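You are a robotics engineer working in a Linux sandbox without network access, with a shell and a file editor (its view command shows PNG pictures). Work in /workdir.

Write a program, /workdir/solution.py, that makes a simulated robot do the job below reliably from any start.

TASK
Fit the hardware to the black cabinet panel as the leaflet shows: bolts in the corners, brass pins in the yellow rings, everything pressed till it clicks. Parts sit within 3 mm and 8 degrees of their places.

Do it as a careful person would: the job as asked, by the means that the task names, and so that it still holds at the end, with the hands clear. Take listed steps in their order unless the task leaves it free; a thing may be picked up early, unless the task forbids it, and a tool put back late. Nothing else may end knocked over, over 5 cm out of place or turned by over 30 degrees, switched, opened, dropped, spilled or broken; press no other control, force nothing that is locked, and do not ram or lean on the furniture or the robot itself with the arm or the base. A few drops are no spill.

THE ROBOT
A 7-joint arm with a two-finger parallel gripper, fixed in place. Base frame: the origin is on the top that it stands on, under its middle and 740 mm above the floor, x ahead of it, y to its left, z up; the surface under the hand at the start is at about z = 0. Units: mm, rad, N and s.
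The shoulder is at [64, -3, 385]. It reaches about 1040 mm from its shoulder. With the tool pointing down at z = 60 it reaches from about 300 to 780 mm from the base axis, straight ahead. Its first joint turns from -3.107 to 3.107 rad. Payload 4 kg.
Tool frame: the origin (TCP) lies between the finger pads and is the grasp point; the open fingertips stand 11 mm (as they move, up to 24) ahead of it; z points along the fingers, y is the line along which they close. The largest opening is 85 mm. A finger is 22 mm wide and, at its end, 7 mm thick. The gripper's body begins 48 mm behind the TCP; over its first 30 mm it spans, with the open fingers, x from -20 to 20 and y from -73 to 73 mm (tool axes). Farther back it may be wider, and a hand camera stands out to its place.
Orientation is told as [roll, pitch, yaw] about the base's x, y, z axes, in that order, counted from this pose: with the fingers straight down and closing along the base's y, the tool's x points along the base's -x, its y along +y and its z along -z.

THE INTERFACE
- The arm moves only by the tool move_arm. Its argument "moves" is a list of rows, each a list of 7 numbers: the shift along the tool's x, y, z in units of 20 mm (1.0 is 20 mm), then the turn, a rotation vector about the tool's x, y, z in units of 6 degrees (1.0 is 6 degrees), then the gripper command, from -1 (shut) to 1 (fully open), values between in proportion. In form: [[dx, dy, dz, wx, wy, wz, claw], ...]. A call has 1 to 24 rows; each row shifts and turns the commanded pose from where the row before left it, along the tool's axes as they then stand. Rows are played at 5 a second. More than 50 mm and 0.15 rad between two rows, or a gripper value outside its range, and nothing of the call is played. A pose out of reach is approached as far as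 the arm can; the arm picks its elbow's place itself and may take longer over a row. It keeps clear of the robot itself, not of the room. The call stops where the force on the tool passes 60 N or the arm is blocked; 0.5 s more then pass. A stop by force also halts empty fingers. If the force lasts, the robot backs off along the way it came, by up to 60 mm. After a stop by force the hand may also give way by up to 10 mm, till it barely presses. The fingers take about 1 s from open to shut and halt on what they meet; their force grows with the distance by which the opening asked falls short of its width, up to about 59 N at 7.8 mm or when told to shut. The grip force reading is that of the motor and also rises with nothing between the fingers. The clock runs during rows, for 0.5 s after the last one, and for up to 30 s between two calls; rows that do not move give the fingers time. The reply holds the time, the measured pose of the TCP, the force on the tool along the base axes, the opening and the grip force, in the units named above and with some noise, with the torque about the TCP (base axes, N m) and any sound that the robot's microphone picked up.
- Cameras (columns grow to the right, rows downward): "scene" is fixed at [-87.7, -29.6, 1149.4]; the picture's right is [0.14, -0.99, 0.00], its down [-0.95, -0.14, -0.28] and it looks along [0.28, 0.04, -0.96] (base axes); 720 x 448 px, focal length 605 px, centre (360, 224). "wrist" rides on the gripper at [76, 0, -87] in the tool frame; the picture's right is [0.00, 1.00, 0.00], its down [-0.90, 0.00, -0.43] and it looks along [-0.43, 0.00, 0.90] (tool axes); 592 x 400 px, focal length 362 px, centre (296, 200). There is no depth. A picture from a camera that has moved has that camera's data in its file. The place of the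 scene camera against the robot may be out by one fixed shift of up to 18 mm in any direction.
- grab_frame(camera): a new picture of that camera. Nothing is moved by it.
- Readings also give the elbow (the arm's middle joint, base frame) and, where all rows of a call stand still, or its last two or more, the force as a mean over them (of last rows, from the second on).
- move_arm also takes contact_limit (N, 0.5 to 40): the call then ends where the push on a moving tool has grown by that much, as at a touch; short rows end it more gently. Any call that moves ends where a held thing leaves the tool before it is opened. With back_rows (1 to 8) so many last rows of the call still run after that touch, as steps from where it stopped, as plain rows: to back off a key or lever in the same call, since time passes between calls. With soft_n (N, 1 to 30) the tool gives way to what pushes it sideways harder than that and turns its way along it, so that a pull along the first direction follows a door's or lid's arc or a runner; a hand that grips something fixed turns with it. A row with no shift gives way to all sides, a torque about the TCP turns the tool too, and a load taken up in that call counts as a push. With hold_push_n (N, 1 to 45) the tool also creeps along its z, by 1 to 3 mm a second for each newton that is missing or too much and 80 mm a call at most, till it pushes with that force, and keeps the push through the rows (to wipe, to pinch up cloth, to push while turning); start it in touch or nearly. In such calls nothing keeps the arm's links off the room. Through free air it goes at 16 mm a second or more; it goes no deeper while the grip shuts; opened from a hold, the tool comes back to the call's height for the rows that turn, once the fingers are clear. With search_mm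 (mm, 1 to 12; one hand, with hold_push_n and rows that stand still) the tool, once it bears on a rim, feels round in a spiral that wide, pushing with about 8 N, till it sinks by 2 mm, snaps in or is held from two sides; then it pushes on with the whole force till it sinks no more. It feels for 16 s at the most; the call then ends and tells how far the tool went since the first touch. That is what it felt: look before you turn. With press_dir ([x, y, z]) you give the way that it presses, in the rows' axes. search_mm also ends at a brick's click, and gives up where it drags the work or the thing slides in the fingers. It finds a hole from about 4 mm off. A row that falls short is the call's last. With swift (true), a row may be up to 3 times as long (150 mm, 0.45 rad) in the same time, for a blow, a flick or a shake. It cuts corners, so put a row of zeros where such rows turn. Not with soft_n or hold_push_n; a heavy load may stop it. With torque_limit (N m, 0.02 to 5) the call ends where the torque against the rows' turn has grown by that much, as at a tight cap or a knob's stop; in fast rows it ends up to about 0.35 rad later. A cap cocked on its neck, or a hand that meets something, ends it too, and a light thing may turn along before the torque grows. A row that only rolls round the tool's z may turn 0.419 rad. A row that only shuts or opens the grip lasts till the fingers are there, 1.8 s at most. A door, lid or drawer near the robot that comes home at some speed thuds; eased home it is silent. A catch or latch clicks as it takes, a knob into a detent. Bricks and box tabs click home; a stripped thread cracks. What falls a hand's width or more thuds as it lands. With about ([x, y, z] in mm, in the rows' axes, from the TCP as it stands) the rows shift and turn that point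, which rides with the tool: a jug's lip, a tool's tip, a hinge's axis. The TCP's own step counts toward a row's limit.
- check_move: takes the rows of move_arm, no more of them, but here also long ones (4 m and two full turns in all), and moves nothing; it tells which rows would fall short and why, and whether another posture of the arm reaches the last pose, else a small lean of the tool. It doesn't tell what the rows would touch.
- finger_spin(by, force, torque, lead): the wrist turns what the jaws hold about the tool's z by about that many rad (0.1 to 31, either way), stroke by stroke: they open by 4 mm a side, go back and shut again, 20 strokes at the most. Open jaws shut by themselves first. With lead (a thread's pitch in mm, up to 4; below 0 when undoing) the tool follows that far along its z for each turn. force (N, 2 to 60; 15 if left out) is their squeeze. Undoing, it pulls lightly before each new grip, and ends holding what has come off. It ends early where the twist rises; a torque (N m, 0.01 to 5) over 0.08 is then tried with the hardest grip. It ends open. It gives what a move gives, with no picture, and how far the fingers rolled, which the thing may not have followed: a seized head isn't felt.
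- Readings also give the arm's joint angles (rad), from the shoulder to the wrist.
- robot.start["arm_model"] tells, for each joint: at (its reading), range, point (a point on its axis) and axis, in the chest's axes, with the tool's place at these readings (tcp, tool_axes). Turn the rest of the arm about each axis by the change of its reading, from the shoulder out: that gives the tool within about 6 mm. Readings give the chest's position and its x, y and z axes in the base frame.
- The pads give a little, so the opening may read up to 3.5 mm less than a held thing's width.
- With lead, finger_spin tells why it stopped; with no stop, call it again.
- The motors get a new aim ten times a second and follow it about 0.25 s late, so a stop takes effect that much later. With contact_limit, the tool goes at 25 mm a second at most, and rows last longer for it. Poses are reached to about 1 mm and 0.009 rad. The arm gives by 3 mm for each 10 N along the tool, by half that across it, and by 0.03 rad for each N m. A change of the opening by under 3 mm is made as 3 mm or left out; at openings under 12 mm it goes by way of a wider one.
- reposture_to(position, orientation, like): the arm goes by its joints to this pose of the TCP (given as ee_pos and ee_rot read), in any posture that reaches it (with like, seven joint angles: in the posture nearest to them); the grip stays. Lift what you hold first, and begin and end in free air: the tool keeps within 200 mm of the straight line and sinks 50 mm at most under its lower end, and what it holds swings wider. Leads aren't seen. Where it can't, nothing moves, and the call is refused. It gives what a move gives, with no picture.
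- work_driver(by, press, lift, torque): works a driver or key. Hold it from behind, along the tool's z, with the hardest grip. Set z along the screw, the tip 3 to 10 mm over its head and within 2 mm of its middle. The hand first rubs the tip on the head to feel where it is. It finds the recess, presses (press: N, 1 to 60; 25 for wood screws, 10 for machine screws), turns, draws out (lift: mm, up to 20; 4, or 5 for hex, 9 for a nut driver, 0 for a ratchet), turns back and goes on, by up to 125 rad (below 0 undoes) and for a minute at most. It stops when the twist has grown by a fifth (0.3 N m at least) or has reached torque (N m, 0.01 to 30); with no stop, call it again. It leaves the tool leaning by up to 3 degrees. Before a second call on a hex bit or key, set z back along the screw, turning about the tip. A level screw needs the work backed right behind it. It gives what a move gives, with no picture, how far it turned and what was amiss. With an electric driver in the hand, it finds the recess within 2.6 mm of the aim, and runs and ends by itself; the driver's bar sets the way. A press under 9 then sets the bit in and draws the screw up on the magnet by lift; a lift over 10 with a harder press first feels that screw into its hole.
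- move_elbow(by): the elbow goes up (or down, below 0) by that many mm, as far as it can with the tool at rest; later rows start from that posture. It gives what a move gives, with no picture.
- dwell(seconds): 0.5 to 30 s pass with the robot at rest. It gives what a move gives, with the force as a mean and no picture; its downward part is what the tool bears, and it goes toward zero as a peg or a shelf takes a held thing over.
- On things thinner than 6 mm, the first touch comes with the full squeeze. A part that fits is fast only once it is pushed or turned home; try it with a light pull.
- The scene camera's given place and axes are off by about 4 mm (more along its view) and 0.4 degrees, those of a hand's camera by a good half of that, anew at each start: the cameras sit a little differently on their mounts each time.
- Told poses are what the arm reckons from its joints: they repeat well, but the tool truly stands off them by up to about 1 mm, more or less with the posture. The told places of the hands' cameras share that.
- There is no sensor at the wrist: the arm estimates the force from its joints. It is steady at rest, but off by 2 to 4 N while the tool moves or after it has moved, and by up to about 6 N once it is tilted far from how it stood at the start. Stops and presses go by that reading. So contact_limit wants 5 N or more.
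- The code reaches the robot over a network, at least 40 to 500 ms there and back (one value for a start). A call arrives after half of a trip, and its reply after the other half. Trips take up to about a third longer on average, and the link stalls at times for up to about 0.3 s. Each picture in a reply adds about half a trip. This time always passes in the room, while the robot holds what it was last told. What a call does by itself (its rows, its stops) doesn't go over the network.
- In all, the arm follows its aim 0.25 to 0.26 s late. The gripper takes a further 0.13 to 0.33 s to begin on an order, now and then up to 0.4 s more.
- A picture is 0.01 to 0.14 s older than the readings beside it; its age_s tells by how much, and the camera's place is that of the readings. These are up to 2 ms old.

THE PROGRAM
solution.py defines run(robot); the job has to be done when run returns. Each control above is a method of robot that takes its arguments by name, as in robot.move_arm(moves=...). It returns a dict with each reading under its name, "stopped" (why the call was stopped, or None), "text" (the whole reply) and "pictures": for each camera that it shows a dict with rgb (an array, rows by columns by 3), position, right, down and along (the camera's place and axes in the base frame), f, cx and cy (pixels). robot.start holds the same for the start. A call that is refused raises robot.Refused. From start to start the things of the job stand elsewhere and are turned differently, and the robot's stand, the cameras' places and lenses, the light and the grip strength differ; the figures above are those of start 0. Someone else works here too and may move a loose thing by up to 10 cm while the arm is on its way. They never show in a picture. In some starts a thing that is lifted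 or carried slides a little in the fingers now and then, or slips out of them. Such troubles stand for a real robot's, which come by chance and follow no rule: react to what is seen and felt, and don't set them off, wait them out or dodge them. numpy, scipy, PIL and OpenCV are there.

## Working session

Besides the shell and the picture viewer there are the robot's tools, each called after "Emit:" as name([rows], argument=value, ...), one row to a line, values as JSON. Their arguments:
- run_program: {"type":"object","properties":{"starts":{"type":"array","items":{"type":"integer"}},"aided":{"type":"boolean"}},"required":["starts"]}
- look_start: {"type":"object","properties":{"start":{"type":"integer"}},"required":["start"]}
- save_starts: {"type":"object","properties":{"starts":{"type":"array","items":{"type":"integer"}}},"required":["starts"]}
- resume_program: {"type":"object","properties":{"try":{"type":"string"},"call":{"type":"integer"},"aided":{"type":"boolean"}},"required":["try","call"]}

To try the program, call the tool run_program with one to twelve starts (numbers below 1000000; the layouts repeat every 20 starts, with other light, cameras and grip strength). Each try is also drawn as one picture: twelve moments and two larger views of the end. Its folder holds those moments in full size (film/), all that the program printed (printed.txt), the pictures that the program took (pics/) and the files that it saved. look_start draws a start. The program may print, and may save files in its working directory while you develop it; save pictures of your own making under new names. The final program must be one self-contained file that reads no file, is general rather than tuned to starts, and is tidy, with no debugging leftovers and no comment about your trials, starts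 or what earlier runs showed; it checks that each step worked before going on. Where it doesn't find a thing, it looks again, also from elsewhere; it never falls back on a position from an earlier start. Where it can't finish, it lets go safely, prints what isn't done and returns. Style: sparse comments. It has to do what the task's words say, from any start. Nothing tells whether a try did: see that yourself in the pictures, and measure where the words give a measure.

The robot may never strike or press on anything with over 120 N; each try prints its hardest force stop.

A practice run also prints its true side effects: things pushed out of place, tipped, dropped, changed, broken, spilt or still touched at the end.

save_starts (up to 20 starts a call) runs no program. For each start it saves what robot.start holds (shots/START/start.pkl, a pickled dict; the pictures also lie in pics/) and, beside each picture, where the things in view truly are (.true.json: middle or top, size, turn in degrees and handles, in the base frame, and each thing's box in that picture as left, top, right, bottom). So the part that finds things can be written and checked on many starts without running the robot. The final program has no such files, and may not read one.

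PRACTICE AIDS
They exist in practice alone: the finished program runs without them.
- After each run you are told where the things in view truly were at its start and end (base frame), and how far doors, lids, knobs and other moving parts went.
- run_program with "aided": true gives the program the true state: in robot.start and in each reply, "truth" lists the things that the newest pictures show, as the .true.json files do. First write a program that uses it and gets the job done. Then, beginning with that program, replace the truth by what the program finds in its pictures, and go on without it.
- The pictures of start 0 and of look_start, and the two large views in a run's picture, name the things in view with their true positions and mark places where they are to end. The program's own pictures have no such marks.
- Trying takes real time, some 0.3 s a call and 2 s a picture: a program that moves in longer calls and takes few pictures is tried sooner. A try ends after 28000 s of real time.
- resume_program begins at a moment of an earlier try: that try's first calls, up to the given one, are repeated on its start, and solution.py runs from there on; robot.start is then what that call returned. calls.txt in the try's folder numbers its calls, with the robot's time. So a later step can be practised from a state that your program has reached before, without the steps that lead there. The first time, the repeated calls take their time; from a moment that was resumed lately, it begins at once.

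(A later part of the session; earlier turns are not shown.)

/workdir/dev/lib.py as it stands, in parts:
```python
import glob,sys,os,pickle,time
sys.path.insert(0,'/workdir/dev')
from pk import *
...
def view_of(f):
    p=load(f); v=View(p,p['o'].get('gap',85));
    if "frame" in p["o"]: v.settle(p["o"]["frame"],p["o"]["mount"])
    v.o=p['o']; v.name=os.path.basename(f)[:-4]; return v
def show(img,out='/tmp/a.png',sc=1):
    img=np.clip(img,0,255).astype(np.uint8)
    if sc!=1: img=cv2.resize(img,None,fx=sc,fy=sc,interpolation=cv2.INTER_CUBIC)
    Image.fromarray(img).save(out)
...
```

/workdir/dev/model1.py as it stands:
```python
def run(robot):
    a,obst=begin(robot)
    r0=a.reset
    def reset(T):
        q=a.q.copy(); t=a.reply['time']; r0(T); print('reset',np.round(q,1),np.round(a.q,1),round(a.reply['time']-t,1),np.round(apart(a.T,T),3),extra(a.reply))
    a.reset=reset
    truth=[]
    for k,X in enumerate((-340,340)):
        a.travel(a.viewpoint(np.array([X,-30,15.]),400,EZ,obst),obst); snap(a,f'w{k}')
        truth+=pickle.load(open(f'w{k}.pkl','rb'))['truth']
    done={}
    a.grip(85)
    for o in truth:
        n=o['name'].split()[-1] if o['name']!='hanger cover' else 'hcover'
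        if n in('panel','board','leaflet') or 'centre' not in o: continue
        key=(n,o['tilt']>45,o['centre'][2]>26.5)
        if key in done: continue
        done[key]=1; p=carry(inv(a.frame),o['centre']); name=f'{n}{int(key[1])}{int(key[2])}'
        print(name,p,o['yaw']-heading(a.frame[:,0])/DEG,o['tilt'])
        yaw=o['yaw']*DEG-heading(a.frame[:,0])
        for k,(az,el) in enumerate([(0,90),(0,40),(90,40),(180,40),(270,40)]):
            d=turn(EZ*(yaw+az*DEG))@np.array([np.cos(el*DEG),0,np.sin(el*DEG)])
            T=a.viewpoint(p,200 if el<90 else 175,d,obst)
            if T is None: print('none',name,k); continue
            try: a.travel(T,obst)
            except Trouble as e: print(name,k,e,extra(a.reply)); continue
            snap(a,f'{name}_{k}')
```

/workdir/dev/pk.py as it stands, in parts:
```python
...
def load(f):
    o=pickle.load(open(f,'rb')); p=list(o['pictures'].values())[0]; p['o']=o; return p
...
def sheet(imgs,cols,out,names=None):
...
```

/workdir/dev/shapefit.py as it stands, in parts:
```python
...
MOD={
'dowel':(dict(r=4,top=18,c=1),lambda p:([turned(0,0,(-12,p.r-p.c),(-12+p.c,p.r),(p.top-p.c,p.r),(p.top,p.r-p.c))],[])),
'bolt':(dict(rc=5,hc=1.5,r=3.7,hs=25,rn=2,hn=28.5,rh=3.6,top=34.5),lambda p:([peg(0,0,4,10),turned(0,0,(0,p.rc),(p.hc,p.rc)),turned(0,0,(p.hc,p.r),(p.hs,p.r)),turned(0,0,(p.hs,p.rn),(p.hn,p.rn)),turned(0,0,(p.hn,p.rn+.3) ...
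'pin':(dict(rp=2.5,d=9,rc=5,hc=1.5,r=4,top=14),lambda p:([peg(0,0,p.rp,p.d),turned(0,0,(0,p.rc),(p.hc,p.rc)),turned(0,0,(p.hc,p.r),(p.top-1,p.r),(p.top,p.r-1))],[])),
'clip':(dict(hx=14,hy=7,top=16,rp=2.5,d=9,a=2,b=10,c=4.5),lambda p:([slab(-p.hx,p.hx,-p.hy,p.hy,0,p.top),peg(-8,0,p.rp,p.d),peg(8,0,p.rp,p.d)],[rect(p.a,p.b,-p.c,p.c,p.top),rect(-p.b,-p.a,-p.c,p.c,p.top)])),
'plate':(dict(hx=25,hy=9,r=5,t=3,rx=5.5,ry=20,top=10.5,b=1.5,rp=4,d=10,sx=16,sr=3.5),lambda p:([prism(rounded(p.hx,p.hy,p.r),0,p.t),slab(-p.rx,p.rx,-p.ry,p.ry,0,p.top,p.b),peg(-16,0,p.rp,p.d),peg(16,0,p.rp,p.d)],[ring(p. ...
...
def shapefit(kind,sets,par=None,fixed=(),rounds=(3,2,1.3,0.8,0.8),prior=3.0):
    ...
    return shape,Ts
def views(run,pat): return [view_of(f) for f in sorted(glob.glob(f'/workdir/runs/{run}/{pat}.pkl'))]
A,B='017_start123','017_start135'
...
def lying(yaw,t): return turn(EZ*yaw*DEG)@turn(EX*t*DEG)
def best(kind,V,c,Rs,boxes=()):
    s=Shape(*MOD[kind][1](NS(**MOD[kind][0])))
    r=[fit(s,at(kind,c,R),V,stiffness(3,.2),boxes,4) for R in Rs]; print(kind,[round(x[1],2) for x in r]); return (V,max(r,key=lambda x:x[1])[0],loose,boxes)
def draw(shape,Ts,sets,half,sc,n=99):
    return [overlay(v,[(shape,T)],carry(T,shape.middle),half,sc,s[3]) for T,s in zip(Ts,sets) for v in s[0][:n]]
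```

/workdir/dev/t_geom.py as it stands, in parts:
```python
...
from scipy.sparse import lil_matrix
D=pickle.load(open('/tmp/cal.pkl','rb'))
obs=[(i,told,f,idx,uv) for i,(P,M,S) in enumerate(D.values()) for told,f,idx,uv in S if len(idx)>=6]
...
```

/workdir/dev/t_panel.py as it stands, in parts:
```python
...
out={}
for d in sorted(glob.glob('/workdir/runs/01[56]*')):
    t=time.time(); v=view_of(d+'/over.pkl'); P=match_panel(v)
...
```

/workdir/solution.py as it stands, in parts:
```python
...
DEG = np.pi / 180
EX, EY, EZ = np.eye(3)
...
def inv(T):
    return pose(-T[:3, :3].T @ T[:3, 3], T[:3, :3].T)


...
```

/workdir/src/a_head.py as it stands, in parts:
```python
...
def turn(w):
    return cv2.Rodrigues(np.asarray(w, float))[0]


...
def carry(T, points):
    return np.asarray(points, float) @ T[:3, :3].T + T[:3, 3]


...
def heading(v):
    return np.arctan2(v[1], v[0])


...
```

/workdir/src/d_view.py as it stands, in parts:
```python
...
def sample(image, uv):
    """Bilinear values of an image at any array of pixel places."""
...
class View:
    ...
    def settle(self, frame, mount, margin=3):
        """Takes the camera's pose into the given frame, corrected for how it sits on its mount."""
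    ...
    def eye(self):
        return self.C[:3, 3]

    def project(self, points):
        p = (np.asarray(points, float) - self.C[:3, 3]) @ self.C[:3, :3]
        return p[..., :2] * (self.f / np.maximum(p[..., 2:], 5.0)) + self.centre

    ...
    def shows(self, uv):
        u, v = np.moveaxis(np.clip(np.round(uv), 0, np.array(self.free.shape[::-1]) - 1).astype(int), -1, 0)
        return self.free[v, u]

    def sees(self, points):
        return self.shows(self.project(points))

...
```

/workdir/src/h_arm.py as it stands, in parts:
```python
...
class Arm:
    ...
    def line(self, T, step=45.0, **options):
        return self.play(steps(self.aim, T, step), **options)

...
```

View /tmp/a.png

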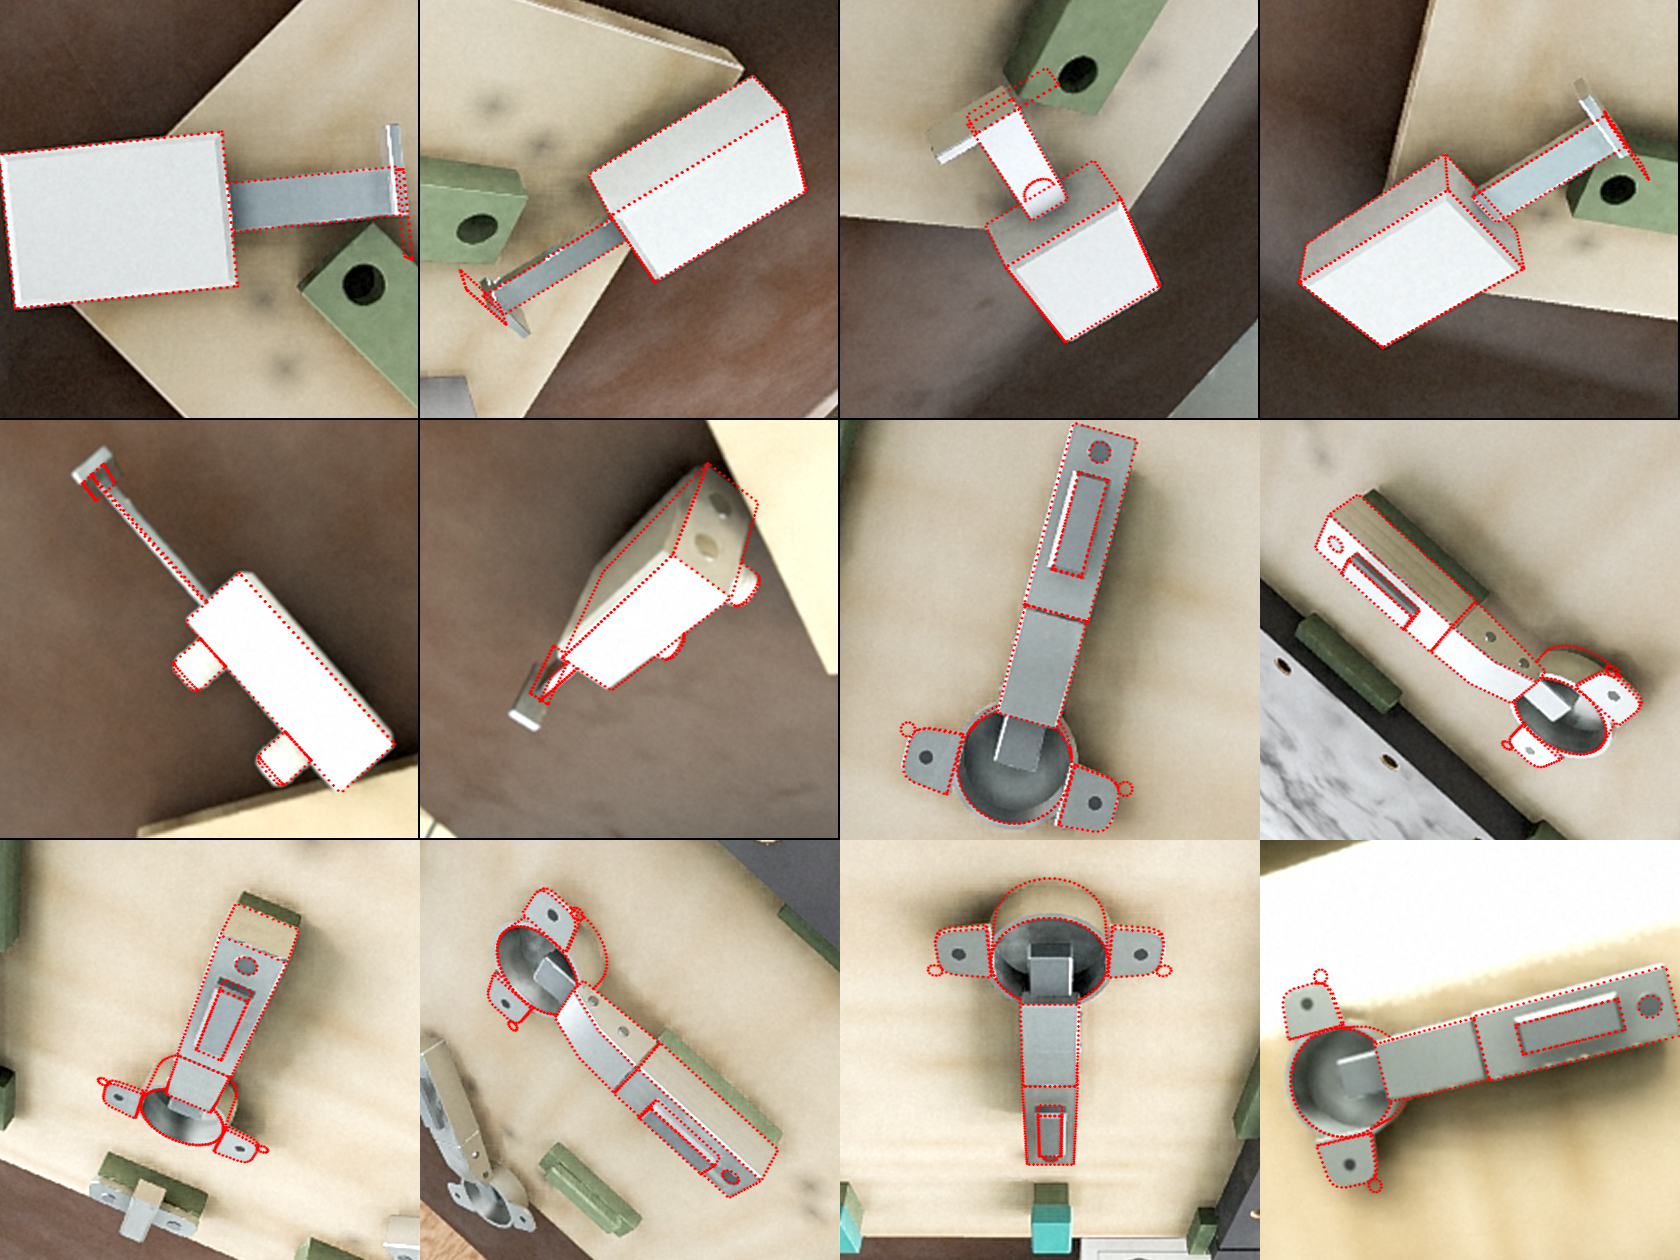

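```bash
cd /workdir && cat > /tmp/q.py <<'E'
import sys; sys.path.insert(0,'/workdir/dev')
from shapefit import *
I=[]; R=dict(rounds=(1,.8,.6,.5,.5),prior=.7)
MOD['hanger'][0].update(top=18.5,b=2,d=10,az0=8,az1=11,kx0=-17,kx1=6.5,ay=66,ky=69,kz0=4.5,kz1=14.5)
MOD['hinge'][0].update(y0=-23.5,y1=26,z0=4,top=18,bx=5,by=14,bt=22,bb=1.2,nx=8.4,ny=-38,nz=17,ny2=-53.5,nz2=11.6,nb=4,nb2=5,cy=-67,cr=17.3,cz0=-3,cz1=9.4,ci=15.6,wx=30,wy0=-79.5,wy1=-62.5,wz=9.5,hx2=23.5,hy2=-71,sy=20,ly=-66,lz=11)
sets=[best('hanger',views(A,'hanger01*'),(-394.1,118.1,29),[lying(231,0)]),best('hanger',views(B,'hanger10*'),(-406.1,189.6,18),[turn(EZ*y*DEG)@turn(EY*t*DEG) for t in(90,) for y in(-44,)])]
I+=draw(*shapefit('hanger',sets,**R),sets,110,1.9,3)[:4]
sets=[best('hinge',views(A,'hinge01*'),(280,-29.2,28),[lying(0,0)]),best('hinge',views(B,'hinge01*'),(280,-29.2,28),[lying(0,0)]),best('hinge',views(A,'hinge00*'),(415.8,-59.3,26),[lying(137,-5)])]
I+=draw(*shapefit('hinge',sets,**R),sets,120,1.75,5)[:4]
sheet(I,4,'/tmp/a.png')
# fused top map of the board at rack height
out=[]
for z,runs in((27,['016_start103','016_start110']),):
  for r in runs:
    d='/workdir/runs/'+r; P,M,_=pickle.load(open('/tmp/cal.pkl','rb'))[d]
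    V=[view_of(f).settle(P,M) for f in sorted(glob.glob(d+'/s[0-9]*.pkl'))]
    X,Y=np.meshgrid(np.arange(-460,460,.5),np.arange(160,-200,-.5)); G=np.dstack([X,Y,0*X+z]); bestd=np.full(X.shape,1e9); im=np.zeros(X.shape+(3,))
    for v in V:
        uv=v.project(G); dd=np.where(v.shows(uv),np.hypot(X-v.eye[0],Y-v.eye[1]),1e9); m=dd<bestd; im[m]=sample(v.rgb,uv)[m]; bestd=np.minimum(bestd,dd)
    im=im.astype(np.uint8)
    for x in range(-450,451,50): cv2.line(im,((x+460)*2,0),((x+460)*2,720),(255,0,0),1) if abs(x)>=200 or x==0 else 0; cv2.putText(im,str(x),((x+460)*2+2,12),0,.45,(0,0,255))
    for y in range(-200,151,50): cv2.line(im,(0,(160-y)*2),(1840,(160-y)*2),(255,0,0),1); cv2.putText(im,str(y),(0,(160-y)*2-2),0,.45,(0,0,255))
    out.append(im)
sheet(out[1:],1,'/tmp/b.png')
E
python3 /tmp/q.py
```

```text
hanger [0.63]
hanger [0.08]
hanger hx=18.1, y0=-26.2, y1=26.1, top=18.4, b=1.9, rp=4.8, d=9.8, ax=6.0, az0=6.0, az1=8.5, ay=66.2, kx0=-16.1, kx1=5.9, ky=68.8, kz0=3.0, kz1=13.0
    [-411.03  131.03   25.73] [  -0.45    0.43 -129.04] score 0.77
    [-421.51  176.48   19.7 ] [ 30.61  78.44 -35.08] score 0.08
hinge [0.62]
hinge [0.54]
hinge [0.62]
hinge hx=8.9, y0=-23.3, y1=25.7, z0=4.2, top=17.8, bx=5.1, by=13.0, byc=0.0, bt=21.7, bb=1.3, nx=8.5, ny=-38.2, nz=16.4, ny2=-53.6, nz2=11.3, nb=4.0, nb2=6.0, cy=-66.8, cr=17.6, cz0=-2.3, cz1=9.1, ci=15.8, wx=29.6, wy0=-79.3, wy1=-62.2, wz=9.3, hx2=24.0, hy2=-70.8, sy=20.0, lx=5.9, ly=-66.7, lz=11.0
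    [279.75  -0.51  18.75] [-0.14 -0.02 -0.01] score 0.68
    [279.37  -0.81  19.48] [-0.01 -0.    0.18] score 0.60
    [396.83 -79.2   14.05] [ -2.67  -6.61 136.73] score 0.70
```

View /tmp/a.png

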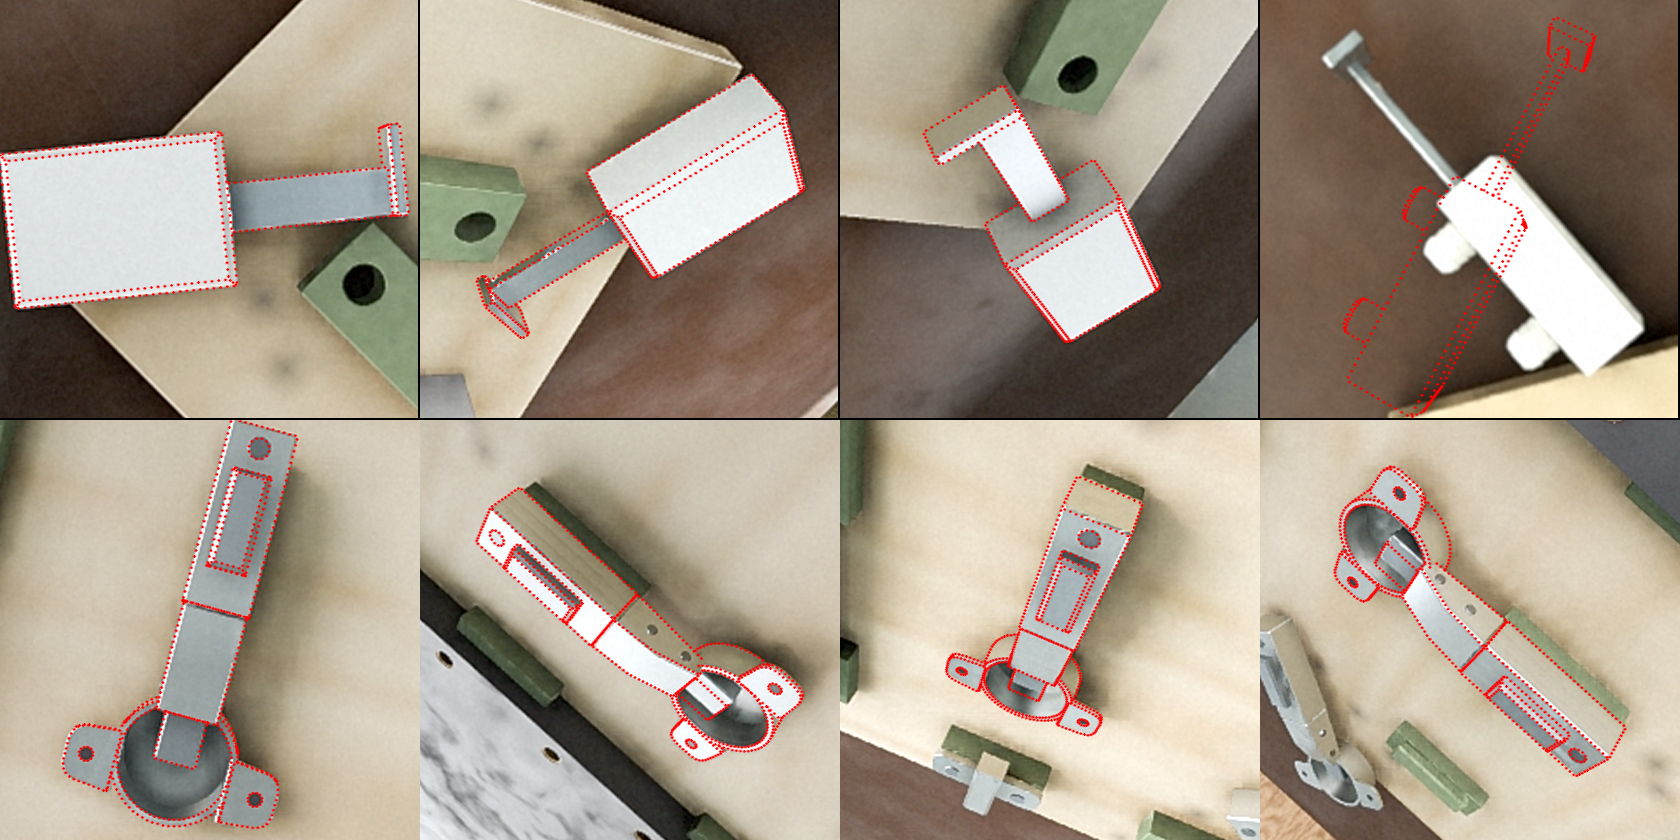

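View /tmp/b.png

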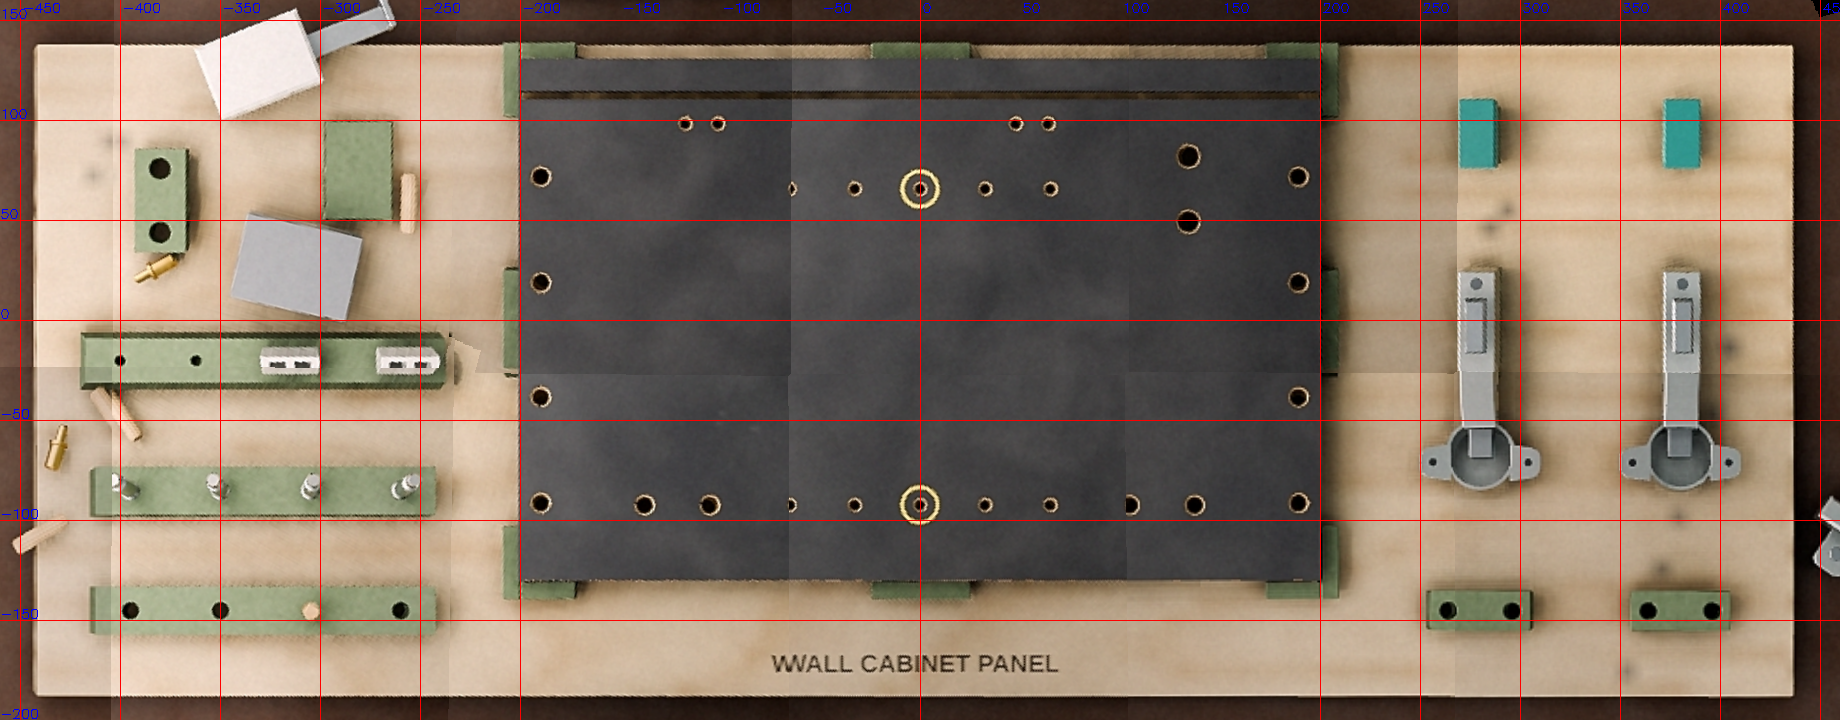

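```bash
cd /workdir && cat > dev/data.py <<'E'
from lib import *
NAMES={'wooden dowel':'dowel','connecting bolt':'bolt','brass shelf pin':'pin','back panel clip':'clip','cross plate':'plate','door hinge':'hinge','hinge cover':'cover','wall hanger':'hanger','hanger cover':'hanger cover'}
def survey(d):
    V=[view_of(f) for f in sorted(glob.glob(d+'/s[0-9]*.pkl'))]
    if 'frame' in V[0].o: P=V[0].o['frame']
    else:
        P,M,_=pickle.load(open('/tmp/cal.pkl','rb'))[d]; V=[v.settle(P,M) for v in V]
    T=[]
    for v in V:
        for o in v.o.get('truth',[]):
            if o['name'] in NAMES:
                p=carry(inv(P),o['centre'])
                if not any(np.linalg.norm(p-t[1])<1.5 for t in T): T.append((NAMES[o['name']],p,o['yaw']-heading(P[:,0])/DEG,o['tilt']))
    return V,T,P
E
cat > /tmp/q.py <<'E'
import sys; sys.path.insert(0,'/workdir/dev')
from data import *
S=[]
for d in sorted(glob.glob('/workdir/runs/01[56]*')):
    V,T,P=survey(d)
    def col(v,p,off=0):
        c=sample(v.soft,v.project(np.array([[p]])))[0,0]+4; return np.array([np.log(c[0]/c[1]),np.log(c[1]/c[2]),c[1]])
    pan=np.median([col(v,(x,y,33)) for v in V for x in(-150,-50,50,150) for y in(-50,0,30) if v.sees(np.array([x,y,33.]))],0); print(d[-8:],pan,len(T))
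    items=[(k,p+(0,0,{'dowel':4,'pin':3}.get(k,7))) for k,p,y,t in T if k!='bolt' and not(k=='dowel' and t<45) and not(k=='clip' and t<45) and not(k=='hanger')]
    items+=[('board',np.array([x,y,15.])) for x,y in[(-330,-115),(-330,-55),(-150,-160),(150,-160),(230,0),(330,60),(330,-110),(-420,120),(420,120),(-300,-175)]]
    items+=[('table',np.array([x,y,0.])) for x,y in[(-500,-115),(-500,55),(-450,-230),(480,-160),(480,0),(400,180),(-400,200)]]+[('green',np.array([-330,y,27.])) for y in(-85,-145)]
    for k,p in items:
        for v in V:
            if v.sees(p) and np.hypot(*(v.eye-p)[:2])<200: S.append((k,*(col(v,p)-pan*(1,1,0))))
cols=dict(dowel=(255,0,0),pin=(200,160,0),clip=(0,0,0),plate=(0,0,255),hinge=(0,120,255),cover=(0,200,200),board=(255,200,120),table=(120,60,30),green=(0,170,0)); cols['hanger cover']=(200,0,200)
im=np.full((700,1600,3),255,np.uint8)
for g in np.arange(-.4,1.01,.2):
    cv2.line(im,(int(300+g*700),0),(int(300+g*700),700),(220,220,220)) if g<.7 else 0; cv2.line(im,(0,int(600-g*600)),(1600,int(600-g*600)),(220,220,220)); cv2.putText(im,'%.1f'%g,(0,int(600-g*600)),0,.4,(0,0,0)); cv2.putText(im,'%.1f'%g,(int(300+g*700),690),0,.4,(0,0,0)) if g<.7 else 0
for k,u,v,g in sorted(S,key=lambda s:s[0] not in('board','table')):
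    cv2.circle(im,(int(300+u*700),int(600-v*600)),2,cols[k],-1); cv2.circle(im,(int(850+g*2.8),int(600-v*600)),2,cols[k],-1)
for i,(k,c) in enumerate(cols.items()): cv2.putText(im,k,(40,20+16*i),0,.5,c)
show(im)
E
python3 /tmp/q.py
```

```text
5_start1 [-0.09 -0.07 71.33] 20
5_start2 [-0.01  0.   49.17] 20
start100 [-0.07 -0.01 78.09] 17
start103 [-0.    0.07 72.28] 17
start104 [ 0.01  0.   56.78] 18
start105 [-0.    0.04 68.71] 20
start106 [-0.03 -0.03 59.83] 16
start107 [-0.08 -0.06 95.58] 20
start108 [-0.04  0.02 69.99] 20
start109 [-0.1  -0.05 86.94] 20
start110 [ 0.02 -0.01 71.94] 20
```

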